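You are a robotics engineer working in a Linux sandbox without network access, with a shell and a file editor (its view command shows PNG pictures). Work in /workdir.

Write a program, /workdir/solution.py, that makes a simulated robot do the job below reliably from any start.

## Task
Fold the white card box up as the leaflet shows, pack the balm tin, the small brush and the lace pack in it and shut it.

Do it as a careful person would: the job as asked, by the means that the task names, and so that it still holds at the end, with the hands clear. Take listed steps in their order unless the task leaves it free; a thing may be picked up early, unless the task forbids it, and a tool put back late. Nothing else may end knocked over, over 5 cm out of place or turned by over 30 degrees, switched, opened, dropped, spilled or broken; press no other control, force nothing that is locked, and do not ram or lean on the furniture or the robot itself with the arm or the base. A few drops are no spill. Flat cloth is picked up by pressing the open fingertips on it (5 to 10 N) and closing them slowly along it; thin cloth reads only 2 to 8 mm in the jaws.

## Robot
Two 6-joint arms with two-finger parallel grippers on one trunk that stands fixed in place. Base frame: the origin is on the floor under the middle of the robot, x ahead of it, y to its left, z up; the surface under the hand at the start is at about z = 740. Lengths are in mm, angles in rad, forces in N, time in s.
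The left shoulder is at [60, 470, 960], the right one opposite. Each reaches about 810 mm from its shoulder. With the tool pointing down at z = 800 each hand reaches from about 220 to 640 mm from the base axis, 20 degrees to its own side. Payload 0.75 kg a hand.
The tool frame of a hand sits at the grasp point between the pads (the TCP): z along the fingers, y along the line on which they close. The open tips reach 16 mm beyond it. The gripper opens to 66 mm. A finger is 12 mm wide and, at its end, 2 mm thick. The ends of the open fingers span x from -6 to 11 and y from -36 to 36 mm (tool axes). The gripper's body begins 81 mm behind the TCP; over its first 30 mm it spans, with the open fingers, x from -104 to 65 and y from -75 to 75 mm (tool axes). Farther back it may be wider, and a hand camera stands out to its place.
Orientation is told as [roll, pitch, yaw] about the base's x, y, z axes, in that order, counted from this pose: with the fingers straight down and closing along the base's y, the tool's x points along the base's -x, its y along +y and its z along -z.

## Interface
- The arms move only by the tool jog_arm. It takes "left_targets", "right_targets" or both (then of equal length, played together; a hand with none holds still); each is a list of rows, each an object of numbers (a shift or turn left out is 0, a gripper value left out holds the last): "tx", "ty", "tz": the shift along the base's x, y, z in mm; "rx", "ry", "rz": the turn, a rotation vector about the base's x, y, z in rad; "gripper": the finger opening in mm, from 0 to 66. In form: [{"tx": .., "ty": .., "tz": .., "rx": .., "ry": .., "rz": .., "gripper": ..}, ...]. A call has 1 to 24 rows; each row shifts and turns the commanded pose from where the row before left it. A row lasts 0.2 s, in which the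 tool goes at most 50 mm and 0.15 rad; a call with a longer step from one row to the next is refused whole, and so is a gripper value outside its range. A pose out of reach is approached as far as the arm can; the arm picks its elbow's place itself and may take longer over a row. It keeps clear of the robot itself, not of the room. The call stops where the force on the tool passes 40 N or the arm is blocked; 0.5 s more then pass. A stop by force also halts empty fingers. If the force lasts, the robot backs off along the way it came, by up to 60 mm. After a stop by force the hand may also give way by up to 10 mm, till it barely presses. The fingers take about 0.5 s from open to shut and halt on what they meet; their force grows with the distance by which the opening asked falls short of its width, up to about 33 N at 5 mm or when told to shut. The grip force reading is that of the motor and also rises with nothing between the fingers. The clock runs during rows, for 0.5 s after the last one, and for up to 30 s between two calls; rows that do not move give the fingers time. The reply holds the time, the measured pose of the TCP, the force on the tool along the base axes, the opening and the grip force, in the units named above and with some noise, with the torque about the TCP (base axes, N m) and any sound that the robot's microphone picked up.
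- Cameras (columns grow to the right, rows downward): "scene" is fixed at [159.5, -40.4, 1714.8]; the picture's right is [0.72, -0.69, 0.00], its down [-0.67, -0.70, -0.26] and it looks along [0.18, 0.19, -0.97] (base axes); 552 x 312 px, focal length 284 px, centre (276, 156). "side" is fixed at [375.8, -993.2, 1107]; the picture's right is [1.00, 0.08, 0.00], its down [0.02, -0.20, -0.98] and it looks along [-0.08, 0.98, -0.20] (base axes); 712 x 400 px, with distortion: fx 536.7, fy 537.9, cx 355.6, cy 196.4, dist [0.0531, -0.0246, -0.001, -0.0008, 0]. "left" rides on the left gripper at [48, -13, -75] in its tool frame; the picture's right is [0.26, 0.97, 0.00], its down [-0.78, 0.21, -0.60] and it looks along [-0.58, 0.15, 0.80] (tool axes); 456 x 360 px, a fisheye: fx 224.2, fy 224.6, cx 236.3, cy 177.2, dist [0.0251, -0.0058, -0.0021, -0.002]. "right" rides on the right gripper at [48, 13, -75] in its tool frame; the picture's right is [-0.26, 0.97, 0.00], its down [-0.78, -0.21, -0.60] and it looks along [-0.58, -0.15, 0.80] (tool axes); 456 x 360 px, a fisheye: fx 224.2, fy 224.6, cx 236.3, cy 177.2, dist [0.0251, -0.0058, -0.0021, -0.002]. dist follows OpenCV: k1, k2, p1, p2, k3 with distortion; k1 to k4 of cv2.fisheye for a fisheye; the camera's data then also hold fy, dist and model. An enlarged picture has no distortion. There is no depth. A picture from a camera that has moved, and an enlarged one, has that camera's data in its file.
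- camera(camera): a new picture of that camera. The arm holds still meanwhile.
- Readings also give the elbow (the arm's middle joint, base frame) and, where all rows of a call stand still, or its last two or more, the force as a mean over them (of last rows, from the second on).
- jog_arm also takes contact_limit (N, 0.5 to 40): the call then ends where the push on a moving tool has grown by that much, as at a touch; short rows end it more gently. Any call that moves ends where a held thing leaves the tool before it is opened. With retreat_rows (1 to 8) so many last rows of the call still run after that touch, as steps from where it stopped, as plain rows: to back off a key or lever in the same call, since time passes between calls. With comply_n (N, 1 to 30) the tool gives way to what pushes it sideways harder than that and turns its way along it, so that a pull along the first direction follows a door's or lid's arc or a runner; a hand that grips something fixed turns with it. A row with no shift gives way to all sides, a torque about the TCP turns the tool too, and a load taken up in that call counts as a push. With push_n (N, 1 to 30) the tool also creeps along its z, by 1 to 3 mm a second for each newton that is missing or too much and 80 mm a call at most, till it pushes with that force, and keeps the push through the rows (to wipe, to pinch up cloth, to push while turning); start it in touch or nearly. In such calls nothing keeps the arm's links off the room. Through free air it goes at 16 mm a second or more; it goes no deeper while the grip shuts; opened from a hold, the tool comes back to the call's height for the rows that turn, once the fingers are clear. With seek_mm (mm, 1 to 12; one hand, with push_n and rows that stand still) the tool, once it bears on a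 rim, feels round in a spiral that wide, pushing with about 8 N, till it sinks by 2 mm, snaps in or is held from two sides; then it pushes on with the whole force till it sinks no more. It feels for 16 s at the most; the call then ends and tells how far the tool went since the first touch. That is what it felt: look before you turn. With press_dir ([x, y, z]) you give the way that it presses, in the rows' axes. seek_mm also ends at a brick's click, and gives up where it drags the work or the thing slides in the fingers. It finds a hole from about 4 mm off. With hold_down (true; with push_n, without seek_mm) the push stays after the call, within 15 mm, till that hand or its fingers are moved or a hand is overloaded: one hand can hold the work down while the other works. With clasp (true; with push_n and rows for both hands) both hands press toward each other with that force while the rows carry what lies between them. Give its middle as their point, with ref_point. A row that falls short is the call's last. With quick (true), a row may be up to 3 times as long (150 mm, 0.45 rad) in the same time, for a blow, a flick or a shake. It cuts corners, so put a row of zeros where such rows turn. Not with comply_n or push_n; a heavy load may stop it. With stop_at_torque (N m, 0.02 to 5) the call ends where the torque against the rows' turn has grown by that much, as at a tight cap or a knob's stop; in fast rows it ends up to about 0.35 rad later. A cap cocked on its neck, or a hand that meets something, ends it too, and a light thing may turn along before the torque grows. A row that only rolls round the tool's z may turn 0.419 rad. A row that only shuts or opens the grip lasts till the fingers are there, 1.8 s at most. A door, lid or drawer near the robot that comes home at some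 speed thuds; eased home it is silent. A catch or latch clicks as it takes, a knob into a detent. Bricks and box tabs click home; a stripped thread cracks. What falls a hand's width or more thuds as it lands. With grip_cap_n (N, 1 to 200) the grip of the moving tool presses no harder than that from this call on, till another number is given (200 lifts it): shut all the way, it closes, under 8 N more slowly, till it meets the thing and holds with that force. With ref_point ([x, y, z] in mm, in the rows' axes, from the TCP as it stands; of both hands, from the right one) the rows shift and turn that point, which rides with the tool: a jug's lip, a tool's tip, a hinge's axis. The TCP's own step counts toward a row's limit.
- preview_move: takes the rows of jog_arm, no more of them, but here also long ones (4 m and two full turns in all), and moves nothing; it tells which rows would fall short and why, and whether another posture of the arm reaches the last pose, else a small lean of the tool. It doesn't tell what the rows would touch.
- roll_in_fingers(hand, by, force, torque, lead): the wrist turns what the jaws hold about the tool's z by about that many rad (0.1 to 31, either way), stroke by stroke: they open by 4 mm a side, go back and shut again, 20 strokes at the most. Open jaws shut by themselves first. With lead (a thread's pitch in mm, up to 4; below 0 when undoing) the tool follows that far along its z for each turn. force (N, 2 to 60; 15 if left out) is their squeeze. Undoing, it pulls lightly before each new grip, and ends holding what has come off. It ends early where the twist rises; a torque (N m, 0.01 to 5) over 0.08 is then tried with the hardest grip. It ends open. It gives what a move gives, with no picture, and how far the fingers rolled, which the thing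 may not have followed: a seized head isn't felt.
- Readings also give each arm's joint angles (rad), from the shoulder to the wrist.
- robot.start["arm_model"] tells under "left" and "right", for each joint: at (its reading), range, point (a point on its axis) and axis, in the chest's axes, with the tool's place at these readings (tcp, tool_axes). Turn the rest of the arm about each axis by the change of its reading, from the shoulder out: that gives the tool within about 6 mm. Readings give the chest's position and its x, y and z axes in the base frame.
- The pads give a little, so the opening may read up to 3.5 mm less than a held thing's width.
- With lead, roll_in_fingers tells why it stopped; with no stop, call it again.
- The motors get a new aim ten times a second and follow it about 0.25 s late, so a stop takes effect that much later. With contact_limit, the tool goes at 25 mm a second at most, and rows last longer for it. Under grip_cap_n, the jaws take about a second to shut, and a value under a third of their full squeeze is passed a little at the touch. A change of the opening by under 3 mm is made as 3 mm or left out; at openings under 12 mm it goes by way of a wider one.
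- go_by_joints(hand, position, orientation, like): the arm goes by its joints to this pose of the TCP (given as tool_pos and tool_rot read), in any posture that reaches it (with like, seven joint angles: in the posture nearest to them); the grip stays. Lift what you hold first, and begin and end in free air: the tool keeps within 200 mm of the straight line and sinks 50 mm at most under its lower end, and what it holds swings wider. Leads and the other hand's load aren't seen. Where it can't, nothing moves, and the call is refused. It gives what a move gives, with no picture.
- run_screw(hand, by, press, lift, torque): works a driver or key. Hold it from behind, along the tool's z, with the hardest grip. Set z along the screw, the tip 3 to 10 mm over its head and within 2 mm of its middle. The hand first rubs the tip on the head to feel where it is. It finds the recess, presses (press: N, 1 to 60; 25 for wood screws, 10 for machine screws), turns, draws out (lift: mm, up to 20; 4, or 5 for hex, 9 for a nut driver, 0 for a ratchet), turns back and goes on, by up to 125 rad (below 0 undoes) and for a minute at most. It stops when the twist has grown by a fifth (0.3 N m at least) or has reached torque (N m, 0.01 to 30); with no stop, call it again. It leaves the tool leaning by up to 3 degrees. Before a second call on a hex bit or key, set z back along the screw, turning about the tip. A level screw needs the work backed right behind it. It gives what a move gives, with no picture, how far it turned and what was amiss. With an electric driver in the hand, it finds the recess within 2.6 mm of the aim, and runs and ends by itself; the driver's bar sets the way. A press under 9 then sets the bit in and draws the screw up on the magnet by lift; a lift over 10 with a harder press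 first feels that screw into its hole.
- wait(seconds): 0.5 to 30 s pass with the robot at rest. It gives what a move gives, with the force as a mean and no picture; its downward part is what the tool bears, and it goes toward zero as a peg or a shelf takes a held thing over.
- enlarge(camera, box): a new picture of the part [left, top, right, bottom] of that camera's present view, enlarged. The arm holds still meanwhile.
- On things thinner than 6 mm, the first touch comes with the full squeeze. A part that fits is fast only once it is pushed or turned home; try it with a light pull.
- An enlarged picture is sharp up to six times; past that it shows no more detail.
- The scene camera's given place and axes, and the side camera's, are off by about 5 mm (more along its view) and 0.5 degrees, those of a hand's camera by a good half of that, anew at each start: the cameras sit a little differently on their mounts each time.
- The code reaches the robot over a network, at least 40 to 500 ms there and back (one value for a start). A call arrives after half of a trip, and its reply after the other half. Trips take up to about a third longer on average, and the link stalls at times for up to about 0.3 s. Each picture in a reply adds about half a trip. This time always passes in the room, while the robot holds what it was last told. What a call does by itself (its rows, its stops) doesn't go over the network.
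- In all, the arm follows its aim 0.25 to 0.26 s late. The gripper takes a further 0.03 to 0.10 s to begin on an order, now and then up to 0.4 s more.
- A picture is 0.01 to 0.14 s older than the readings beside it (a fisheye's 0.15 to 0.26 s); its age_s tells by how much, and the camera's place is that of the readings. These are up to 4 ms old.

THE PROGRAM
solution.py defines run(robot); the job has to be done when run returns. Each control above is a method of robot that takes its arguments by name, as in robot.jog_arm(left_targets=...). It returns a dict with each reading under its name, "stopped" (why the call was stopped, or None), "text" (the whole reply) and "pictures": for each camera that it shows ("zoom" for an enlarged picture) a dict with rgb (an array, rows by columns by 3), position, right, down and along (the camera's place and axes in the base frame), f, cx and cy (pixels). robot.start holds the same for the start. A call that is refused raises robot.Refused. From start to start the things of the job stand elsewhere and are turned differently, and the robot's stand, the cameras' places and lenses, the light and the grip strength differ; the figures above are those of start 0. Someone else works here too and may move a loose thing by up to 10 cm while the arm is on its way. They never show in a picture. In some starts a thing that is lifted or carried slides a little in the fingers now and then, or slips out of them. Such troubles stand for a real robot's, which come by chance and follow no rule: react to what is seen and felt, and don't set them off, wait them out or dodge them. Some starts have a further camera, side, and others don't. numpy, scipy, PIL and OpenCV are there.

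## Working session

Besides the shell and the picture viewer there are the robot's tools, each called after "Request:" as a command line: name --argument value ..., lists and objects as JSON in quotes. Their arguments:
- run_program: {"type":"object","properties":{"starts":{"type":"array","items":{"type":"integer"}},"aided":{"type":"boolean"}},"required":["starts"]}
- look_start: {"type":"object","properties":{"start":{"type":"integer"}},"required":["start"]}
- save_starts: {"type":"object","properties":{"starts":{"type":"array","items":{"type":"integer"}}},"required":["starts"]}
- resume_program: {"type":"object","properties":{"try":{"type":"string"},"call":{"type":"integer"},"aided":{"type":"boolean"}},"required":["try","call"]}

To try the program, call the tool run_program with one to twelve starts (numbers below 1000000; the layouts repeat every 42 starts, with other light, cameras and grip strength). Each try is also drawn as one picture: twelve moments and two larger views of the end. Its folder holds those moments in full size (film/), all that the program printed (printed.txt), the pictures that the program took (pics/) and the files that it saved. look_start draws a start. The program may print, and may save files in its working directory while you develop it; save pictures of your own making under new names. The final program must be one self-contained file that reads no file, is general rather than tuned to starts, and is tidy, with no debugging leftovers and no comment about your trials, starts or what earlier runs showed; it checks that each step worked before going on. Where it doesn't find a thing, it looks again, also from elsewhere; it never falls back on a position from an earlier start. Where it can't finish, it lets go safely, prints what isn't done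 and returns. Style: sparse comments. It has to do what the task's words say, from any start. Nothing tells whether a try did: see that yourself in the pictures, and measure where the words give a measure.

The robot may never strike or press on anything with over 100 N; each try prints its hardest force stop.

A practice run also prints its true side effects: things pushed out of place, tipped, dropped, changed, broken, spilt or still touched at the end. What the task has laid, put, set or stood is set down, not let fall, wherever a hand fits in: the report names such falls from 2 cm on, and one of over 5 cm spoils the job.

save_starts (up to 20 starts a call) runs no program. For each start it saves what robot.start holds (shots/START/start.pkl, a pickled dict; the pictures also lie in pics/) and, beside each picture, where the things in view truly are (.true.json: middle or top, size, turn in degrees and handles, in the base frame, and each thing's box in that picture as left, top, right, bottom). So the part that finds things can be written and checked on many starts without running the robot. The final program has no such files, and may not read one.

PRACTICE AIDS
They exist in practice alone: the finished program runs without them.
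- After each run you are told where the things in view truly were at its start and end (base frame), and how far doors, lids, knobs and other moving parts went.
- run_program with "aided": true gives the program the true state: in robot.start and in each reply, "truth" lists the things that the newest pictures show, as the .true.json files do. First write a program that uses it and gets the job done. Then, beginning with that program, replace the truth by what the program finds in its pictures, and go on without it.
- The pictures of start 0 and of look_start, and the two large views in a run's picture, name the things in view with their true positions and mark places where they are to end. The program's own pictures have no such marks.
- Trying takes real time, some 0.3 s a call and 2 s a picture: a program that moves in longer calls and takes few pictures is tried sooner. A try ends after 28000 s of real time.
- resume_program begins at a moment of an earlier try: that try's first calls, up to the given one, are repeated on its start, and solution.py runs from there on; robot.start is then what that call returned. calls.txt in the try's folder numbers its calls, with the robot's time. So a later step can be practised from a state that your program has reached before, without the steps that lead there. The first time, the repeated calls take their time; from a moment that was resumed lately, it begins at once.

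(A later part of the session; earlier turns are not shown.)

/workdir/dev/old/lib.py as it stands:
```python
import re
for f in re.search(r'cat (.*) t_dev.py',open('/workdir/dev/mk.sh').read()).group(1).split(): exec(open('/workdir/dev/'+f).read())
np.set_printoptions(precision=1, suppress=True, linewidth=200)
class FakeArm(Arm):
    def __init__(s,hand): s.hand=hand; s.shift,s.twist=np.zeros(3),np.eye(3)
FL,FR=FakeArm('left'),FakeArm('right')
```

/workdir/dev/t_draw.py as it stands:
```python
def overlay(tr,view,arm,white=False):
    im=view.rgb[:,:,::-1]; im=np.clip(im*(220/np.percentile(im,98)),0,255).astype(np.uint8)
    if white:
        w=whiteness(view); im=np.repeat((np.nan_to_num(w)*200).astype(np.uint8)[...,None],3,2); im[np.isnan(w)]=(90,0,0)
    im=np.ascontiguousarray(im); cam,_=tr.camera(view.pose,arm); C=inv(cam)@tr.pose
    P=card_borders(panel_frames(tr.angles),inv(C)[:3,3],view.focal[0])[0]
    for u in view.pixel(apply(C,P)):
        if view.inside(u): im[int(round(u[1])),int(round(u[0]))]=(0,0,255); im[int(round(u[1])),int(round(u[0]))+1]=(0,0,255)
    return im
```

```bash
cd /workdir/dev; cat p70_fold.py p72_front.py
```

```text
# name: where along the crease the fingers work, heading toward the parent, width of the panel
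CREASES = {"sideL": ((-91.5, 0), 0, 49.5), "sideR": ((91.5, 0), 180, 49.5), "inner": ((0, -123.5), 90, 51.5),
           "flap": ((0, 253.6), -90, 40.4), "wingL": ((-87.2, 200), 0, 41.3), "wingR": ((87.2, 200), 180, 41.3)}
MOST_LEAN = 38.0
SWEEP = [(0, 46, -7), (9, 42, -7), (17, 37, -7), (24, 30, -7), (31, 22, -6)]


def on_panel(reach, angle):
    return vec(-reach * np.cos(np.radians(angle)), 0, reach * np.sin(np.radians(angle)))


class Pinch:
    """Bends a panel with one hand: one tip pins the parent while the other finger carries the panel up and over."""

    def __init__(self, cell, name):
        at, heading, self.width = CREASES[name]
        self.cell, self.name, self.crease = cell, name, planar(*at, heading, 0)

    @property
    def angle(self):
        return self.cell.box.angles[self.name]

    def ways(self):
        moves = []
        for flip, pitch in grid((0, 1), (0, -0.5, 0.5)):
            poses = [stance(self.crease, (pin, 0, 3), lean, lean * pitch, flip, opening / 2)
                     for pin, lean, opening in ((62 - self.width, 0, 66), (25, 20, 55), (38, MOST_LEAN, 30))]
            looks_away = poses[0][:2, 0] @ unit(vec(0, 60) - poses[0][:2, 3])
            moves.append(Move(self.cell.left, poses, 66, 0.4 * (1 + looks_away) + abs(pitch), flip=flip, pitch=pitch))
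        return alone(moves)

    def hand(self, pin, z, lean, opening):
        return self.cell.box.pose @ stance(self.crease, (pin, 0, z), lean, max(lean, 0) * self.move.pitch, self.move.flip, opening / 2)

    def lift(self, attempt):
        """The first bend of a flat panel, whose edge only friction carries."""
        arm, pin, lean = self.move.arm, 62 - self.width, -2.7
        cap, push, force = 20, (6, 12)[attempt % 2], 21
        arm.go(self.hand(pin, 7, lean, 66), within=1.2)
        arm.press(force)
        arm.grip(0, cap)
        trace("gripped", arm)
        opening = arm.width
        arm.play([self.hand(pin + push * share, 0, to, opening) for share, to in ((0.5, 3), (1, 14), (1, 26), (1, 40))],
                 start=self.hand(pin, 0, lean, opening), swing=7.5)
        trace("lifted", arm)
        return pin, 40, opening

    def bend(self, peak):
        arm, width, angle = self.move.arm, self.width, self.angle
        pin, lean, planned = min(46.0, 62.0 + on_panel(width, angle)[0]), 2.0, 66.0

        def opening_at(lean, panel):
            across = np.radians(panel - lean)
            reach = width if panel - lean < 90 else pin * np.sin(np.radians(lean)) / np.sin(across)
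            return pin * np.cos(np.radians(lean)) + reach * np.cos(across) + 1
        arm.go(self.hand(pin, 7, lean, 66), within=1.2)
        arm.press(17)
        for _ in range(20):
            opening = arm.width
            touching = arm.squeeze > 5 or opening < opening_at(lean, max(angle, lean) + 6) - 4
            sliding = opening < opening_at(lean, 55 + lean)
            ease = np.clip((arm.force[2] - (24 if sliding else 20)) / 5, -2, 2)
            to = min(MOST_LEAN, lean + 7) if touching else lean
            asked = max(opening - 6, opening_at(MOST_LEAN, min(peak, 155)))
            expected = opening - 2 if arm.squeeze > 5 and not sliding else asked
            arm.play([self.hand(pin, ease, to, expected)], [asked], start=self.hand(pin, 0, lean, planned), swing=3.6,
                     grip_cap_n=22 if sliding else 11)
            done = lean == MOST_LEAN and arm.width > opening - 1.5
            lean, planned = to, expected
            trace("tilted", arm)
            if done:
                break
        trace("peak", arm)
        if peak > 160 and pin > width and arm.width < opening_at(MOST_LEAN, 125):
            arm.play([self.hand(pin, 0, 8, planned)], start=self.hand(pin, 0, lean, planned), swing=3.6, grip_cap_n=30)
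            trace("flattened", arm)
            arm.play([self.hand(pin, 0, lean, planned)], start=self.hand(pin, 0, 8, planned))
        return pin, lean, planned

    def let_go(self, pin, lean, planned):
        openings = list(np.arange(self.move.arm.width, 66, 5.0)) + [66]
        poses = [self.hand(pin, 1.5 + 6 * (k / len(openings)) ** 2, lean * (1 - 0.7 * k / len(openings)), w) for k, w in enumerate(openings)]
        self.move.arm.play(poses, openings, start=self.hand(pin, 0, lean, planned))
        self.move.arm.play([self.hand(pin, 65, 0, 66)])

    def fold(self, wanted, peak, later, rounds=16):
        """Bends again and again till the panel rests at the wanted angle."""
        cell = self.cell
        for attempt in range(rounds + 1):
            if attempt == 0:
                cell.ready_for([self.ways()], later, 2.5)
            self.move, = cell.choose(self.ways())
            cell.inspect(self.move.arm, self.name, [stance(self.crease, (x, 0, 100), flip=self.move.flip) @ frame(p=60 * EX) for x in (55, -60)])
            note_round(self, attempt)
            first = self.angle
            if first >= wanted or attempt == rounds:
                return first
            if cell.ready_for([self.ways()], later, 4):
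                continue
            self.move.arm.play([self.hand(62 + on_panel(self.width, first)[0], z, 0, 66) for z in (95, on_panel(self.width, first)[2] + 25)])
            self.let_go(*(self.lift(attempt) if first < 9 else self.bend(peak)))
            peak += 4 * (first > wanted - 15)
            cell.box.moved(8, 2.5)
            cell.box.expect(self.name, min(first + 14, wanted), 16)


class Ear:
    """Starts an ear with the flat of a finger; then sweeps it in while the other finger backs the side wall."""

    def __init__(self, cell, name):
        self.cell, self.name, self.wall = cell, name, "side" + name[-1]
        self.side, self.end = (1 if name[-1] == "R" else -1), (1 if name[0] == "b" else -1)

    def local(self, pitch, flip, along, inner, outer, z=27.0, wall=82.0):
        """The fingers so far along the wall from the ear's crease, and so far inside it."""
        x = self.side * (91.5 - on_panel(38, wall)[0] - (inner + outer) / 2)
        return stance(BOX, (x, self.end * (68.2 - along) + 10 * np.tan(np.radians(pitch)), z), 0, pitch, flip)

    def hand(self, along, inner, outer, z=27.0):
        box = self.cell.box
        return box.pose @ self.local(self.move.pitch, self.move.flip, along, inner, outer, z, box.angles[self.wall])

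    def follow(self, steps):
        self.move.arm.play([self.hand(*step) for step in steps], [step[1] - step[2] for step in steps], grip_cap_n=25)

    def ways(self, angles):
        arm = self.cell.left if self.end > 0 else self.cell.right
        sweeps = [Move(arm, [self.local(pitch, flip, *at) for at in ((-46, 26, -14), (-10, 72, 42), (31, 22, -6))], 30,
                       (pitch / 20) ** 2, pitch=pitch, flip=flip) for pitch, flip in grid(-self.end * vec(0, 12, 24), (0, 1))]
        return together(sweeps, pins(arm.other, (0, -25 * self.side), (-10, -25, -98) if self.end > 0 else (20, 35, 50), angles))

    def lower(self, along, inner, outer, z=27.0):
        arm = self.move.arm
        arm.play([self.hand(along, inner, outer, 85)], [inner - outer])
        arm.go(self.hand(along, inner, outer, 58), within=3)
        arm.go(self.hand(along, inner, outer, z), within=2, tries=3)

    def start(self, first):
        """A low push keeps the wall from leaning in, which would jam the ear on the panel under it."""
        def pushing(angle):
            along, _, outer = on_panel(46, angle) + on_panel(8, angle - 90) * EX
            return along, outer + np.interp(angle, (0, 40), (42, 28)), outer, 18
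        self.lower(*pushing(first - 19))
        for angles in ((first, first + 10, first + 20), (40, 50, 60), (70, 80, 90)):
            self.follow([pushing(angle) for angle in angles])
            trace("started", self.move.arm)
        self.follow([pushing(angle) for angle in (70, 50, 30)])
        self.move.arm.nudge(55 * EZ)

    def sweep(self, first, shut):
        def circling(angle):
            along, _, inner = on_panel(46, angle) + (-9, 0, np.interp(angle - first, (0, 25), (-8, 2)))
            return along, inner, min(inner, -8)
        arm = self.move.arm
        self.lower(*circling(first - 12))
        self.follow([circling(angle) for angle in np.arange(first - 2, 91, 7)])
        self.follow(SWEEP)
        arm.go(self.hand(*SWEEP[-1]), within=2.5, tries=2)
        trace("swept", arm)
        arm.play([self.hand(31, shut - 2, -2)] * 3, [shut] * 3, grip_cap_n=16)
        trace("shut", arm)
        self.follow(SWEEP[::-1] + [(-12, 44, -8)])
        arm.nudge(50 * EZ)

    def fold(self, wanted, later, rounds=7):
        cell, box, shut, pin = self.cell, self.cell.box, 15.0, None
        for attempt in range(rounds + 1):
            if pin is None:
                cell.ready_for([self.ways(box.angles)], later, 3 * attempt)
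                self.move, pin = cell.choose(self.ways(box.angles))
                cell.park(self.move.arm)
                cell.pin(pin)
                pinned = box.pose
            cell.hover(self.move.arm, self.local(self.move.pitch, self.move.flip, 0, 20, -8, 102) @ frame(p=40 * EX))
            first = box.angles[self.name]
            say(now(), "ear", self.name, attempt, "est %.0f true %.0f" % (first, TRUE["ang"][self.name]), self.move.pitch, self.move.flip, changes())
            if first >= wanted or attempt == rounds:
                break
            if not cell.holding(pin) or gap(pinned, box.pose)[0] > 20:
                cell.unpin(pin)
                pin = None
            elif first < 28:
                self.start(first)
            else:
                self.sweep(first, shut)
                shut = max(6, shut - 3)
            box.moved(6, 2.5)
            box.expect(self.name, 55, 30)
            box.shaken([self.wall], 4)
        if pin is not None:
            cell.unpin(pin)
LOCKED = {"front": 90, "top": 79, "inner": 100, "sideL": 89, "sideR": 89, "fearL": 90, "fearR": 90}
SPRUNG = {"front": 58, "top": 38, "inner": 70, "sideL": 82, "sideR": 82}


def on_front(front, over, along, out=HALF):
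    """A point on the inner wall's outer face, in the front crease's frame."""
    return (on_panel(49, front) + on_panel(6.9, front + over / 2) + on_panel(along, front + over)
            + on_panel(out, front + over - 90))


class Front:
    """Raises the front wall, rolls the inner wall over the ears and presses its tabs home."""
    CREASE = planar(56, -71.5, 90, 0)

    def __init__(self, cell):
        self.cell, self.arm, self.helper = cell, cell.right, cell.left

    def local(self, move, at, lean, opening=0.0):
        return stance(self.CREASE, at, lean, -move.pitch * lean, False, opening / 2)

    def hand(self, *step):
        return self.cell.box.pose @ self.local(self.move, *step)

    def ways(self, angles):
        """The rolling hand's move, with the other hand's hold on the floor and its press on the wall's top."""
        holds, ways = pins(self.helper, (-15, -25, -35), (0, 12, 25), angles), []
        presses = [Move(self.helper, [stance(BOX, (-79, -66, 52), -lean, pitch, True)], 0, (10 - lean) / 10 + (pitch + 15) ** 2 / 150)
                   for lean, pitch in grid((10, 3), (-20, -30))]
        for pitch in (0, 0.3):
            roll = Move(self.arm, [], 30, 2 * pitch, pitch=pitch)
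            roll.poses = np.array([self.local(roll, *step) for step in (
                ((-68, 0, 20), -30), ((0, 0, 78), -8), ((-65, 0, 55), -45, 54), ((33, 0, 40), -20, 36), ((8.5, 0, 18), 0, 10))])
            pairs = sorted(together([Move(self.arm, roll.poses[:-1], 30)], holds), key=lambda pair: pair[0] + pair[2].price)
            ways += [(first + second, roll, hold, press) for first, _, hold in pairs[:8]
                     for second, _, press in together([Move(self.arm, roll.poses[-1:], 10)], presses)]
        return ways

    def follow(self, steps):
        """Steps of (place of the inner tip, lean, opening)."""
        self.arm.play([self.hand(*step) for step in steps], [step[2] for step in steps], step=16, grip_cap_n=30)

    def lift_wall(self, front, over):
        """Takes the inner wall between the pads, and with it breaks the front wall's crease."""
        arm, slope = self.arm, np.clip(front + over, 60, 100)

        def holding(angle, along=24.0):
            upright = np.interp(angle, (front, 90), (slope, 83))
            return self.hand(on_front(angle, upright - angle, along, 0), upright - 90)
        aside = frame(p=self.cell.box.pose[:3, 1] * (front + over - slope) / 3)
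        arm.go(aside @ holding(front, 70), 44, 4)
        arm.go(aside @ holding(front, 27), within=2.5, tries=3)
        arm.play([holding(front)] * 2, [20, 6])
        arm.grip(0, 30)
        trace("under", arm)
        for angles in np.array_split(np.linspace(front, 90, 13)[1:], 4):
            arm.play([holding(angle) for angle in angles])
            trace("lifted", arm)
        arm.play([holding(angle) for angle in (80, 65, 50)])
        arm.play([holding(50)] * 2 + [holding(50, 75)], [36] * 3)

    def raise_wall(self, front, over):
        """With the inner finger on the inner wall or, if that is bent far over, with the outer one on the front wall."""
        def pushing(share):
            angle = front + share * (86 - front)
            at = on_front(angle, over + share * (60 - over), 30 + 8 * share) if over < 70 else on_panel(36, angle) + (35, 0, 37)
            return at, -45, 54
        at = pushing(0)[0]
        self.arm.go(self.hand(at + (-35, 0, 20), -45, 54), 54, 5, 2)
        self.arm.go(self.hand(at - 16 * EX, -45, 54), within=3, tries=3)
        for shares in np.array_split(np.linspace(0, 1, 9), 3):
            self.follow([pushing(share) for share in shares])
            trace("raised", self.arm)

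    def tip(self):
        return apply(inv(self.cell.box.pose @ self.CREASE) @ self.arm.pose, EY * self.arm.width / 2)

    def roll_over(self, pin):
        """One finger rolls the inner wall down while the other backs the front wall; True if they end on three layers."""
        arm = self.arm
        for over in range(70, 165, 10):
            at = on_front(87, over, np.interp(over, (60, 110), (38, 30)))
            lean = np.interp(over, (60, 90, 120, 160), (-45, -32, -20, 0))
            opening = (at[0] + np.interp(over, (70, 130), (6, 3))) / np.cos(np.radians(lean))
            for _ in range(3):
                self.follow([(at, lean, opening)])
                if self.tip()[2] < at[2] + 4 or arm.force[2] > 20:
                    break
            trace("over %d" % over, arm)
            if over == 130:
                self.cell.unpin(pin)
        self.follow([((8.5, 0, 22), 0, 10)])
        arm.grip(0, 12)
        trace("squeezed", arm)
        return arm.width > 4.5

    def lock(self, press):
        """Presses on the wall's top till both tabs click."""
        box, helper = self.cell.box, self.helper
        box.moved(6, 3)
        for name, angle in {**LOCKED, "top": 58, "inner": 121}.items():
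            box.expect(name, angle, 2)
        helper.go(box.pose @ press.poses[0] @ frame(p=-70 * EZ), 50, 6, 2)
        self.cell.look(helper)
        T, clicks = box.pose @ press.poses[0], helper.clicks
        helper.go(raised(T, 14), 0, 1.5)
        for force in (16, 28, 32, 35, 38):
            if helper.clicks < clicks + 2 and helper.press(force, 20, T) and force > 20:
                self.arm.send([{"tz": -2.5}])
                trace("ridge", helper)
        helper.play([T @ frame(p=-70 * EZ)])
        return helper.clicks >= clicks + 2

    def fold(self, rounds=6):
        cell, box, pin = self.cell, self.cell.box, None
        for _ in range(rounds):
            if pin is None:
                cell.ready_for([self.ways(box.angles)])
                self.move, pin, press = cell.choose(self.ways(box.angles))
                cell.park(self.arm)
                cell.pin(pin)
            cell.hover(self.arm, self.local(self.move, (-113, 0, 80), -15), 44)
            front, over = box.angles["front"], box.angles["top"] + box.angles["inner"]
            say(now(), "front est %.0f %.0f" % (front, over), changes())
            if not cell.holding(pin):
                cell.unpin(pin)
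                pin = None
            elif front < 30:
                self.lift_wall(front, over)
                box.moved(5, 2)
                box.expect("front", 35, 15)
                box.expect("inner", 35, 20)
            else:
                self.raise_wall(front, over)
                locked = self.roll_over(pin) and self.lock(press)
                pin = None
                self.arm.grip(50)
                self.arm.nudge(70 * EZ)
                for name, angle in (LOCKED if locked else SPRUNG).items():
                    box.expect(name, angle, 1.5 if locked else 4 if name == "top" else 14)
                cell.overlook()
                if box.angles["front"] > 84:
                    return
        raise Stuck("the front wall doesn't lock")
```

```bash
cd /workdir/dev; cat p15_kin.py p30_view.py p35_track.py; cat ../runs/053_start12/out.txt
```

```text
SHOULDER = {"left": vec(60, 470, 960), "right": vec(60, -470, 960)}
HANDED = {"left": -1.0, "right": 1.0}
JOINT_LOW = vec(-3.05, -1.81, 0.035, -3.05, -1.83, -3.05)
JOINT_HIGH = vec(3.05, 1.22, 3.10, 3.05, 2.19, 3.05)
UPPER_ARM, FOREARM, WRIST = vec(60, 0, 300), 300.0, 199.7
FLANGE = np.array([[0, 0, 1.0], [0, 1, 0], [-1, 0, 0]])
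TIP = frame(p=(2.9, 0, 16))


def chain(hand, q):
    """The tool's frame, with each joint's axis and a point on it."""
    s = HANDED[hand]
    R, p, axes, points = np.eye(3), SHOULDER[hand], [], []
    for axis, angle, link in ((s * EZ, q[0], 0 * EX), (EY, q[1], UPPER_ARM), (EY, q[2] - np.pi / 2, FOREARM * EX),
                              (s * EX, q[3], 0 * EX), (EY, q[4], WRIST * EX), (s * EX, q[5], 0 * EX)):
        axes.append(R @ axis)
        points.append(p)
        R = R @ rot(axis * angle)
        p = p + R @ link
    return frame(R @ FLANGE, p), np.array(axes), np.array(points)


def joints_for(hand, T):
    """Elbow-up joint angles for tool frames; the arm is stretched where one is out of reach."""
    s, upper = HANDED[hand], np.linalg.norm(UPPER_ARM)
    x, y, z = np.moveaxis(T[..., :3, 3] - WRIST * T[..., :3, 2] - SHOULDER[hand], -1, 0)
    d, swing = np.clip(np.sqrt(x * x + y * y + z * z), 60, upper + FOREARM - 0.01), np.arctan2(y, x)
    lean = np.arctan2(np.hypot(x, y), z) - np.arccos((upper ** 2 + d * d - FOREARM ** 2) / (2 * upper * d))
    bend = np.pi - np.arccos((upper ** 2 + FOREARM ** 2 - d * d) / (2 * upper * FOREARM))
    kink = np.arctan2(UPPER_ARM[0], UPPER_ARM[2])
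    forearm = Rotation.from_euler("ZY", np.c_[np.ravel(swing), np.ravel(lean + bend) - np.pi / 2])
    M = forearm.inv().as_matrix().reshape(T[..., :3, :3].shape) @ T[..., :3, :3] @ FLANGE.T
    return np.stack([s * swing, lean - kink, bend + kink, s * np.arctan2(M[..., 1, 0], -M[..., 2, 0]),
                     np.arccos(M[..., 0, 0].clip(-1, 1)), s * np.arctan2(M[..., 0, 1], M[..., 0, 2])], -1)


def nearest_wrist(q, near):
    """The same tool frame with the wrist turned the way that lies nearest to the given joint angles."""
    ways = [q.copy(), q * vec(1, 1, 1, 1, -1, 1) + vec(0, 0, 0, np.pi, 0, np.pi)]
    for way in ways:
        way[3::2] += 2 * np.pi * np.round((near[3::2] - way[3::2]) / (2 * np.pi))
    return min(ways, key=lambda way: abs(way - near).sum())


def sample(image, uv):
    return cv2.remap(image, uv[..., 0].astype(np.float32), uv[..., 1].astype(np.float32), cv2.INTER_LINEAR,
                     borderMode=cv2.BORDER_REPLICATE)


def disc(radius):
    return cv2.getStructuringElement(cv2.MORPH_ELLIPSE, (2 * int(radius) + 1,) * 2)


class View:
    """A picture with its camera."""

    def __init__(self, pic):
        self.rgb = np.asarray(pic["rgb"])
        self.h, self.w = self.rgb.shape[:2]
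        axes = Rotation.from_matrix(np.array([pic["right"], pic["down"], pic["along"]], float).T).as_matrix()
        self.pose = frame(axes, pic["position"])
        self.focal = vec(pic["f"], pic.get("fy", pic["f"]))
        self.centre = vec(pic["cx"], pic["cy"]) - 0.5
        self.dist = np.asarray(pic["dist"], float) if pic.get("model") == "fisheye" else None
        self.colour = cv2.GaussianBlur(self.rgb.astype(np.float32), (0, 0), 0.6)
        self.grey = self.colour.mean(-1)

    def pixel(self, P):
        """Camera coordinates to pixels."""
        if self.dist is None:
            return P[..., :2] / np.maximum(P[..., 2:], 1.0) * self.focal + self.centre
        r = np.maximum(np.hypot(P[..., 0], P[..., 1]), 1e-9)
        a = np.arctan2(r, P[..., 2]).clip(0, 1.4)
        bent = a * np.polyval([*self.dist[::-1], 1], a * a)
        return P[..., :2] * (bent / r)[..., None] * self.focal + self.centre

    def project(self, P):
        return self.pixel(apply(inv(self.pose), P))

    def inside(self, uv, margin=2):
        ok = (uv >= margin).all(-1) & (uv[..., 0] < self.w - 1 - margin) & (uv[..., 1] < self.h - 1 - margin)
        if self.dist is not None:
            ok &= np.linalg.norm(uv - self.centre, axis=-1) < 236 - margin
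        return ok

    def fingers(self):
        """Where a hand's camera sees the robot."""
        if self.dist is None:
            return np.zeros_like(self.grey)
        dull = np.ptp(self.colour, axis=-1) < 8 + 0.25 * self.grey
        dark = cv2.morphologyEx((dull & (self.grey < 0.45 * np.percentile(self.grey, 90))).astype(np.uint8),
                                cv2.MORPH_OPEN, disc(2))
        parts = cv2.connectedComponents(dark)[1]
        return cv2.dilate((np.isin(parts, parts[-1]) * dark).astype(np.float32), disc(4))

    def normals(self, C, P, along, off):
        """Pixels of edge points, with the picture's normals there; C takes the points to camera coordinates."""
        uv = self.pixel(apply(C, P))
        t = unit_rows(self.pixel(apply(C, P + 0.1 * along)) - uv)
        n = np.stack([t[:, 1], -t[:, 0]], 1)
        return uv, n * np.sign((n * (self.pixel(apply(C, P + 0.1 * off)) - uv)).sum(1))[:, None]


def finger_outline(opening):
    """Points on the fingers' outline in the tool frame, with tangent and outward direction."""
    P, along, off = [], [], []
    for s in (-1, 1):
        y = s * (opening / 2 + 0.35)
        far, near, outer = vec(-1.89, y, 16), vec(7.74, y, 16), vec(7.74, y + s * 2.77, 16)
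        for start, way, span, count, outward in (
                (far, vec(-0.351, s * 0.095, -1), (2, 50), 20, -EX), (near, far - near, (0.15, 0.85), 6, EZ),
                (outer, vec(0.216, s * 0.391, -1), (2, 22), 12, s * EY)):
            P += [start + k * way for k in np.linspace(*span, count)]
            along += [way] * count
            off += [outward] * count
    return np.array(P), np.array(along), np.array(off)


def find_mount(view, lens, opening):
    """The hand camera's true frame on the tool, from where it sees the fingers; None if they don't stand out."""
    outline, spread, x = finger_outline(opening), vec(3, 3, 3, 0.01, 0.01, 0.01), np.zeros(6)

    def mount(x):
        return frame(rot(x[3:]), x[:3]) @ lens

    def misses(x):
        return ((found - view.pixel(apply(inv(mount(x)), outline[0]))) * n).sum(1) * strong
    for reach in (14, 10, 6, 4, 3, 2, 2):
        uv, n = view.normals(inv(mount(x)), *outline)
        steps = np.arange(-reach - 1, reach + 1.01, 0.25)
        profile = sample(view.grey, uv[:, None] + steps[:, None] * n[:, None])
        rise, at = profile[:, 8:] - profile[:, :-8], steps[4:-4]
        best = (rise * np.exp(-0.5 * (at / reach) ** 2) / (profile[:, :-8] + 10) ** 0.7).argmax(1)
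        weight = np.maximum(rise, 0) ** 3 * (abs(at - at[best][:, None]) < 1.6) + 1e-9
        found, strong = uv + (weight @ at / weight.sum(1))[:, None] * n, rise[np.arange(len(uv)), best] > 12
        x = least_squares(lambda x: np.r_[misses(x) / max(0.3, reach / 5), x / spread], x, x_scale=spread,
                          loss="cauchy", max_nfev=20).x
    return mount(x) if (strong & (abs(misses(x)) < 0.5)).mean() > 0.75 else None


def whiteness(view):
    """1 on the card's faces, 0 on wood and cut edges, nan on the robot."""
    warm = (view.colour[..., 0] - view.colour[..., 2]) / (view.grey + 6)
    level = np.percentile(view.grey, 90)
    white = np.percentile(warm[view.grey > 0.6 * level], 8) + 0.04
    shade = view.grey / (cv2.morphologyEx(view.grey, cv2.MORPH_CLOSE, disc(5)) + 1)
    image = (1 - (warm - white) / 0.45).clip(0, 1) * ((shade - 0.35) / 0.55).clip(0, 1)
    dark = (view.grey < 0.36 * level) & ((warm < white + 0.25) | (view.grey < 0.15 * level))
    image[cv2.dilate(cv2.morphologyEx(dark.astype(np.uint8), cv2.MORPH_OPEN, disc(3)), disc(2)) > 0] = np.nan
    return image.astype(np.float32)


class Evidence:
    """For each direction and pixel, how much speaks for an end of the card near by."""

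    def __init__(self, view):
        self.view, self.white, self.layers, steps = view, whiteness(view), {}, []
        for angle in np.arange(8) * np.pi / 8:
            n, t = 1.7 * vec(np.cos(angle), np.sin(angle)), 2 * vec(np.sin(angle), -np.cos(angle))
            a, b, c, d = (cv2.warpAffine(self.white, np.c_[np.eye(2), by], (view.w, view.h), borderMode=cv2.BORDER_REPLICATE)
                          for by in (n + t, n - t, t - n, -t - n))
            steps.append((a + b - c - d) / 2)
        steps = np.array(steps + [-step for step in steps])
        self.known = ~np.isnan(steps) & view.inside(np.stack(np.meshgrid(np.arange(view.w), np.arange(view.h)), -1), 3)
        self.steps = np.nan_to_num(steps).clip(0, 0.6)

    def score(self, uv, n, slack=2):
        if slack not in self.layers:
            self.layers[slack] = self.known * np.array(
                [(cv2.dilate(step, disc(slack)) + cv2.dilate(step, disc(slack // 2))) / 2 - 0.22 for step in self.steps])
        layer = np.round(np.arctan2(n[:, 1], n[:, 0]) * 8 / np.pi).astype(int) % 16
        ij = np.round(uv).astype(int)
        return self.layers[slack][layer, ij[..., 1].clip(0, self.view.h - 1), ij[..., 0].clip(0, self.view.w - 1)].sum(-1)


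PART = {"left": slice(0, 6), "right": slice(6, 12), "scene": slice(12, 18), "pose": slice(18, 21),
        "hinges": slice(21, 35), "wobble": slice(35, 41)}
JOINT_DOUBT = np.radians([1.5, 0.7, 0.7, 3.5, 2.5, 3.0])


class Tracker:
    """Kalman filter over the joints' and the scene camera's offsets, the box's place and its creases' angles."""

    def __init__(self):
        self.x = np.zeros(41)
        self.cov = np.diag(np.r_[JOINT_DOUBT, JOINT_DOUBT, 5, 5, 8, [0.009] * 3, [1] * 3, [0.3] * 14, [1] * 6] ** 2)

    @property
    def pose(self):
        return planar(*self.x[PART["pose"]], TABLE + HALF)

    @property
    def angles(self):
        return dict(zip(HINGES, self.x[PART["hinges"]]))

    def doubt(self, name):
        i = PART["hinges"].start + HINGES.index(name)
        return np.sqrt(self.cov[i, i])

    def reset(self, part, value, spread):
        self.x[part], self.cov[part], self.cov[:, part] = value, 0, 0
        self.cov[part, part] = np.diag(np.square(spread))

    def expect(self, name, angle, spread):
        i = PART["hinges"].start + HINGES.index(name)
        self.reset(slice(i, i + 1), angle, [spread])

    def moved(self, far=10.0, angle=4.0, to=None):
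        to = self.pose if to is None else to
        self.reset(PART["pose"], (*to[:2, 3], yaw_of(to)), (far, far, angle))

    def shaken(self, names, spread):
        for name in names:
            self.expect(name, self.angles[name], np.hypot(self.doubt(name), spread))

    def camera(self, given, arm):
        """The camera's true frame, and how it shifts and turns with each entry of the state."""
        moves = np.zeros((6, len(self.x)))
        if arm is None:
            offset = self.x[PART["scene"]]
            T = frame(rot(offset[3:]) @ given[:3, :3], given[:3, 3] + offset[:3])
            centres = [("scene", T[:3, 3])]
        else:
            T, centres = arm.true(given @ inv(arm.lens)) @ arm.mount, []
            _, axes, points = chain(arm.hand, arm.joints + arm.offsets)
            moves[:, PART[arm.hand]] = np.vstack([np.cross(points, axes).T, axes.T])
        wobble, pivot = self.x[PART["wobble"]], apply(T, 100 * EZ)
        for part, centre in centres + [("wobble", pivot)]:
            moves[:, PART[part]] = np.block([[np.eye(3), np.cross(centre, np.eye(3)).T], [np.zeros((3, 3)), np.eye(3)]])
        spin = np.radians(1) * np.r_[np.cross(self.pose[:3, 3], EZ), EZ]
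        moves[:, PART["pose"]] = -np.c_[np.eye(6)[:, :2], spin]
        return frame(p=wobble[:3]) @ about(rot(wobble[3:]), pivot) @ T, moves

    def search_pose(self, evidence, camera, spread):
        view = evidence.view
        mm = np.linalg.norm(camera[:3, 3] - self.pose[:3, 3]) / view.focal[0]
        firm = np.ones(len(NAMES), bool)
        for name in HINGES:
            firm[carried_by(name)] &= self.doubt(name) < 8
        reach, start = 2.5 * spread, self.x[PART["pose"]].copy()
        while True:
            step = max(reach[0] / 12, 2.5 * mm)
            C = inv(camera) @ self.pose
            *border, panel = card_borders(panel_frames(self.angles), inv(C)[:3, 3], view.focal[0])
            P, along, off = (v[firm[panel]][::2] for v in border)
            shifts = grid(*[np.arange(-reach[0], reach[0] + 1, step)] * 2, [0])
            best = (-np.inf,)
            for yaw in np.arange(-reach[2], reach[2] + 0.1, step / 3):
                place = self.x[PART["pose"]] + yaw * EZ
                C = inv(camera) @ planar(*place, TABLE + HALF)
                uv = view.pixel(apply(C, P) + (shifts @ camera[:3, :3])[:, None])
                score = evidence.score(uv, view.normals(C, P, along, off)[1], int(np.clip(0.8 * step / mm, 2, 12)))
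                score = score - 0.2 * (((place + shifts - start) / spread) ** 2).sum(1)
                best = max(best, (score.max(), *(place + shifts[score.argmax()])))
            self.x[PART["pose"]] = best[1:]
            if step <= 2.5 * mm:
                return
            reach = 1.6 * vec(step, step, step / 3)

    def search_hinges(self, evidence, camera):
        loose = [name for name in HINGES if self.doubt(name) > 3]
        view, C, start = evidence.view, inv(camera) @ self.pose, self.angles
        for name in loose * (2 if len(loose) > 1 else 1):
            scores, spread = [], self.doubt(name)
            for angle in np.arange(max(-15 if "ear" in name else -1, start[name] - 3 * spread), min(115, start[name] + 3 * spread), 2.5):
                border = card_borders(panel_frames({**self.angles, name: angle}), inv(C)[:3, 3], view.focal[0])
                score = evidence.score(*view.normals(C, *border[:3]))
                scores.append((score - 0.3 * ((angle - start[name]) / spread) ** 2, angle))
            self.x[PART["hinges"].start + HINGES.index(name)] = max(scores, default=(0, start[name]))[1]

    def measure(self, view, white, camera, moves, reach):
        """Distances from the model's borders to the picture's, and how the state changes them."""
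        frames, C = panel_frames(self.angles), inv(camera) @ self.pose
        P, along, off, panel = card_borders(frames, inv(C)[:3, 3], view.focal[0])
        uv, n = view.normals(C, P, along, off)
        steps = np.arange(-reach - 2, reach + 2.01, 0.5)
        profile = sum(sample(white, (uv + k * n[:, ::-1] * (1, -1))[:, None] + steps[:, None] * n[:, None])
                      for k in (-1.5, 0, 1.5)) / 3
        drop, at = profile[:, :-5] - profile[:, 5:], steps[:-5] + 1.25
        open_to_view = view.inside(uv, 4) & ~np.isnan(drop[:, abs(at) < 2]).any(1)
        drop = np.nan_to_num(drop)
        best = (drop.clip(0, 0.6) * np.exp(-0.5 * (at / reach) ** 2) + 0.2 * drop).argmax(1)
        weight = drop.clip(0) ** 3 * (abs(at - at[best][:, None]) < 1.6) + 1e-9
        found = open_to_view & (drop[np.arange(len(P)), best] > 0.2)
        W = apply(self.pose, P)
        g = np.stack([((view.pixel(apply(inv(camera), W + 0.01 * e)) - uv) * n).sum(1) * 100 for e in np.eye(3)], 1)
        A = -np.hstack([g, np.cross(W, g)]) @ moves
        for k, name in enumerate(HINGES):
            F, (_, point, axis, _) = self.pose @ frames[k + 1], PANELS[name]
            swing = np.cross(F[:3, :3] @ vec(*axis, 0), W - apply(F, (*point, 0)))
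            A[:, PART["hinges"].start + k] = np.isin(panel, carried_by(name)) * (swing * g).sum(1) * np.radians(1)
        return A[found], (weight @ at / weight.sum(1))[found], panel[found], panel[open_to_view]

    def fit(self, evidence, arm):
        """The state and its covariance fitted to a picture, with each panel's matched and visible border points."""
        view, before = evidence.view, self.x.copy()
        camera, moves = self.camera(view.pose, arm)
        spread = np.sqrt(np.diag(moves @ self.cov @ moves.T))
        lever = np.c_[np.eye(3), np.cross(np.eye(3), self.pose[:3, 3]).T] @ moves
        far = np.sqrt(np.diag(lever @ self.cov @ lever.T)[:2].max())
        rough = np.degrees(spread[3:5].max()) > 1
        if far > 2.5:
            self.search_pose(evidence, camera, vec(far, far, np.degrees(spread[5])))
        self.search_hinges(evidence, camera)
        trust = inv(self.cov)
        for reach in (24, 16, 10, 7) * int(rough) + (5, 4, 3, 2):
            A, y, found, visible = self.measure(view, evidence.white, *self.camera(view.pose, arm), reach)
            change = np.zeros(len(before))
            for k in range(5):
                scale = max(0.7, reach / (1.5 + k))
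                weight = 1 / (2.5 * scale * (1 + ((y - A @ change) / scale) ** 2)) ** 2
                H = A.T @ (A * weight[:, None]) + trust
                change = np.linalg.solve(H, A.T @ (weight * y) - trust @ (self.x - before))
            self.x += change
        fitted, self.x[:] = self.x.copy(), before
        return fitted, inv(H), *(np.bincount(p, minlength=len(NAMES)) for p in (found[abs(y - A @ change) < 1.2], visible))

    def update(self, view, arm):
        """Takes in a picture, unless the outline doesn't match it. Panels that alone don't match are sought afresh."""
        self.reset(PART["wobble"], 0, vec(0.6, 0.6, 0.6, 0.004, 0.004, 0.004))
        evidence, before = Evidence(view), (self.x.copy(), self.cov.copy())
        best = _, _, matched, visible = self.fit(evidence, arm)
        astray = [n for n in HINGES if n != "top" and matched[INDEX[n]] < 0.45 * visible[INDEX[n]] - 3]
        if 0 < len(astray) < 5:
            for name in astray:
                self.expect(name, self.angles[name], 12 if name[:3] in ("sid", "fro") else 35)
            again = self.fit(evidence, arm)
            if again[2].sum() > matched.sum() + 6 and (again[3] - again[2]).sum() < (visible - matched).sum() - 6:
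                best = again
        self.matched, self.visible = best[2:]
        good = self.matched.sum() >= max(35, 0.6 * self.visible.sum())
        self.x[:], self.cov = best[:2] if good else before
        return good


#25 look l ok 63/84 err 7 0 1 flap 45/56?2
#31 under [ -1.1 266.4  14.5] w1.8 g33 Fz0 | front=90 top=78 inner=101 flap=60 sideR=89 fearR=90 bearR=86 wingR=91 sideL=89 fearL=90 bearL=89 wingL=94 | 341 38 741 -19 0
#33 lifted [ -2.3 260.   55. ] w1.8 g33 Fz-5 | back=8 lid=8 flap=53 | 341 38 741 -19 0
#35 lifted [ -1.1 238.1 103.3] w1.8 g33 Fz-4 | back=16 lid=20 flap=41 | 342 38 741 -19 0
#37 lifted [  0.2 197.9 140.9] w1.8 g33 Fz-5 | lid=42 flap=26 | 342 38 741 -19 0
#39 lifted [ -1.8 159.7 176. ] w1.8 g33 Fz-9 | back=49 lid=20 flap=22 | 342 40 741 -19 0
#41 lifted [  0.2 129.7 188.3] w1.8 g33 Fz-9 | back=60 | 343 40 742 -19 0
#43 lifted [  0.1  85.  197. ] w1.8 g33 Fz-12 | back=75 lid=16 flap=15 bearR=88 | 343 41 742 -19 1
MARK stood 1568
33.8246266721117 0.40509973046909303 44.27774461539123 back=26 lid=14 flap=37 | 334 27 741 -20 0
#54 look r BAD 82/192 err 8 6 1
#54 look r BAD 66/188 err 8 6 1
#57 look s ok 218/312 err 7 3 1 flap 44/37?2 bearL 72/89?3
#60 look r BAD 84/200 err 7 3 1 flap 44/37?2 bearL 72/89?3
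#60 look r BAD 88/199 err 7 3 1 flap 44/37?2 bearL 72/89?3
#63 look s ok 204/306 err 7 2 0 back 34/26?3 lid 1/14?4 flap 44/37?2 bearL 72/89?3
#66 look r BAD 91/195 err 7 2 0 back 34/26?3 lid 1/14?4 flap 44/37?2 bearL 72/89?3
#66 look r BAD 95/190 err 7 2 0 back 34/26?3 lid 1/14?4 flap 44/37?2 bearL 72/89?3
#69 look s ok 209/312 err 7 1 1 back 33/26?2 lid 1/14?3 flap 44/37?1 bearL 72/89?2
#72 look r BAD 89/202 err 7 1 1 back 33/26?2 lid 1/14?3 flap 44/37?1 bearL 72/89?2
#72 look r BAD 92/194 err 7 1 1 back 33/26?2 lid 1/14?3 flap 44/37?1 bearL 72/89?2
#75 look s ok 206/308 err 7 1 0 back 33/26?1 lid 1/14?2 flap 44/37?1 bearL 72/89?2
#90 pushed [ -5.2 131.3 123.1] w47.9 g0 Fz-5 | back=57 lid=25 | 332 22 742 -19 0
#92 pushed [  1.8  80.6 130.8] w47.9 g0 Fz3 | back=62 | 335 33 771 -19 24
#94 pushed [ 3.1 69.1 90.8] w47.9 g0 Fz3 | back=84 | 333 28 755 -19 11
#96 pushed [ 2.3 65.4 69.9] w47.6 g0 Fz3 | back=90 lid=33 bearR=90 | 331 23 744 -18 2
#98 pushed [ 1.3 61.  60.7] w47.6 g0 Fz4 | lid=46 | 330 22 741 -18 0
#100 pushed [ 1.3 51.6 56.9] w48.3 g1 Fz6 | lid=59 | 330 21 741 -18 0
#103 pushed [ 2.  51.4 56.3] w48.3 g2 Fz7 |  | 330 21 741 -18 0
#108 tucked [  1.7 -68.5 105.2] w0.0 g26 Fz4 | back=88 lid=66 flap=64 | 319 12 741 -19 0
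#110 tucked [  2.  -69.1  94.8] w0.0 g26 Fz4 | back=85 lid=72 flap=68 | 319 12 741 -19 0
#112 tucked [  1.4 -68.7  88.4] w0.0 g25 Fz5 | lid=74 flap=76 | 319 13 741 -20 0
#114 tucked [ -2.8 -55.7  85.9] w0.0 g25 Fz4 | lid=70 flap=111 | 323 16 741 -20 0
#116 tucked [ -1.8 -51.5  84.2] w0.0 g25 Fz4 | flap=121 | 323 16 741 -20 0
#119 entered [ -0.8 -50.9  76.3] w0.0 g26 Fz1 | flap=123 | 323 16 741 -20 0
#122 entered [ -0.  -55.2  65.9] w0.0 g26 Fz2 | lid=75 flap=118 | 323 16 741 -20 0
#125 entered [ -0.2 -57.1  56.1] w0.0 g26 Fz2 | lid=79 flap=116 | 323 17 741 -19 0
#127 left [ -3.  -87.9 103.9] w0.0 g26 Fz-6 | flap=93 | 321 14 741 -20 0
#130 down [-1.5 45.4 42.1] w48.3 g2 Fz8 | back=87 lid=89 flap=90 | 322 14 741 -20 0
#154 seated [  3.4 -37.   46.4] w0.0 g26 Fz20 | lid=95 flap=84 | 325 18 741 -20 0
#156 off [ 2.4 85.2 88.4] w47.9 g0 Fz-4 |  | 325 19 741 -20 0
#158 off [ -0.6 -47.1  74.1] w0.0 g25 Fz-5 | lid=94 flap=86 | 323 16 741 -21 0
 | 323 16 741 -21 0
```

```bash
cd /workdir/dev; cat ov.py lib.py ed.py; python3 ov.py 053_start12 2 1.5 25 54 57 63
```

```text
# ov.py run cols scale idx...: pictures with the fitted outline
exec(open('lib.py').read())
L=pickle.load(open(glob.glob('/workdir/runs/'+sys.argv[1]+'*')[0]+'/log.pkl','rb')); ims=[]
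for i in sys.argv[4:]:
    r=L[int(i)][1]; v=View(list(r['pictures'].values())[0])
    if 'fit' in r:
        tr=Tracker(); tr.x[:]=r['fit'][1]; a=r['fit'][2]; arm=None
        if a: arm=FakeArm(a[0],tr.x[PART[a[0]]]); arm.joints,arm.lens,arm.mount=a[1:]
        im=overlay(tr,v,arm)
    else: im=np.ascontiguousarray(np.clip(v.rgb[:,:,::-1]*(220/np.percentile(v.rgb,98)),0,255).astype(np.uint8))
    im=cv2.resize(im,(456,int(456*im.shape[0]/im.shape[1])),interpolation=cv2.INTER_AREA); cv2.putText(im,'#'+i,(3,22),0,0.8,(0,255,255),2); ims.append(im)
mont(ims,int(sys.argv[2]),scale=float(sys.argv[3]))
import glob,pickle,sys,time,json,os
os.makedirs('/tmp/w',exist_ok=True); sys.path.insert(0,'/workdir/dev'); os.chdir('/tmp/w')
for f in sorted(glob.glob('/workdir/dev/p[0-9]*.py'))+['/workdir/dev/t_dev.py','/workdir/dev/t_draw.py']: exec(compile(open(f).read(),f,'exec'))
from mont import mont
say=print; Tracker.update=_update
class FakeArm(Arm):
    def __init__(s,hand,offsets=np.zeros(6)): s.hand=hand; s.clicks=0; s.offsets=offsets
    def note(s,r): Arm.note(s,{**r,'text':''})
FL,FR=FakeArm('left'),FakeArm('right')
def truth(s):
    T={}
    for f in glob.glob(f'/workdir/shots/{s}/pics/*.true.json'):
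        for t in json.load(open(f))['things']: T[t['name']]=t
    return T
def load(path):
    class U(pickle.Unpickler):
        def persistent_load(s,n): return globals()[n]
    return U(open(glob.glob('/workdir/runs/'+path)[0],'rb')).load()
def fmt(T): return '(%.0f %.0f %.0f)'%(*T[:2,3],yaw_of(T))
def sub(f,a,b):
    f='/workdir/dev/'+f; s=open(f).read(); assert a in s,(f,a[:60]); open(f,'w').write(s.replace(a,b))
def cut(f,a,b,new):
    f='/workdir/dev/'+f; s=open(f).read(); i=s.index(a); j=s.index(b,i+1) if b else len(s); open(f,'w').write(s[:i]+new+s[j:])
```

View /tmp/m.png

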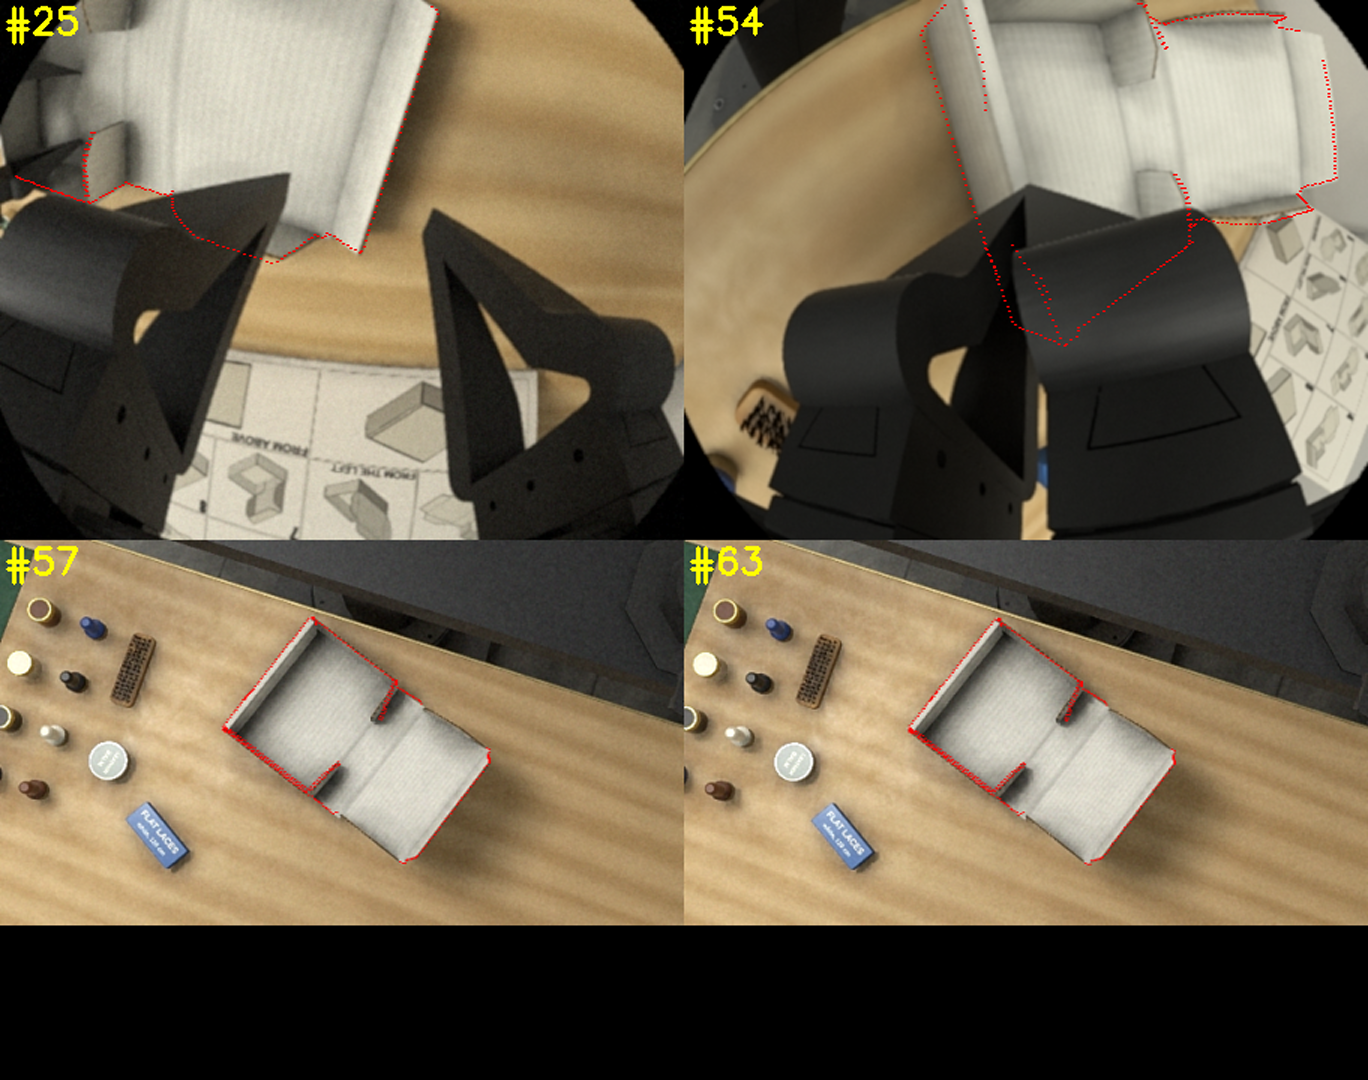

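```bash
cd /workdir/dev; cat d12.py; ls ../shots | wc -l; ls ../runs/*/mark_cal.pkl | sed 's/.*runs.//' | tr '\n' ' '
```

```text
exec(open('lib.py').read())
j=load('052_start12/mark_front.pkl')['job']; L=Lid(j)
for ways in (L.standing(j.box.angles),L.shutting()):
    B=j.place_for([ways]); P=B[None]; r=j.rank(ways,P)[:,0]; w=ways[r.argmin()]
    print(fmt(B),'%.1f near %.1f'%(DEV['total'],w[0]),[(j.cost(m,P)[0].round(1),getattr(m,'pitch',0),getattr(m,'flip',0),m.poses[0][:3,3]) for m in w[1:]], j.rank(ways,j.box.pose[None]).min())
40
046_start0/mark_cal.pkl 046_start12/mark_cal.pkl 046_start15/mark_cal.pkl 046_start16/mark_cal.pkl 046_start17/mark_cal.pkl 046_start18/mark_cal.pkl 046_start19/mark_cal.pkl 046_start2/mark_cal.pkl 046_start3/mark_cal.pkl 046_start6/mark_cal.pkl 046_start7/mark_cal.pkl 046_start9/mark_cal.pkl 047_start0/mark_cal.pkl 047_start12/mark_cal.pkl 047_start6/mark_cal.pkl 048_start0/mark_cal.pkl 048_start12/mark_cal.pkl 048_start6/mark_cal.pkl 
```

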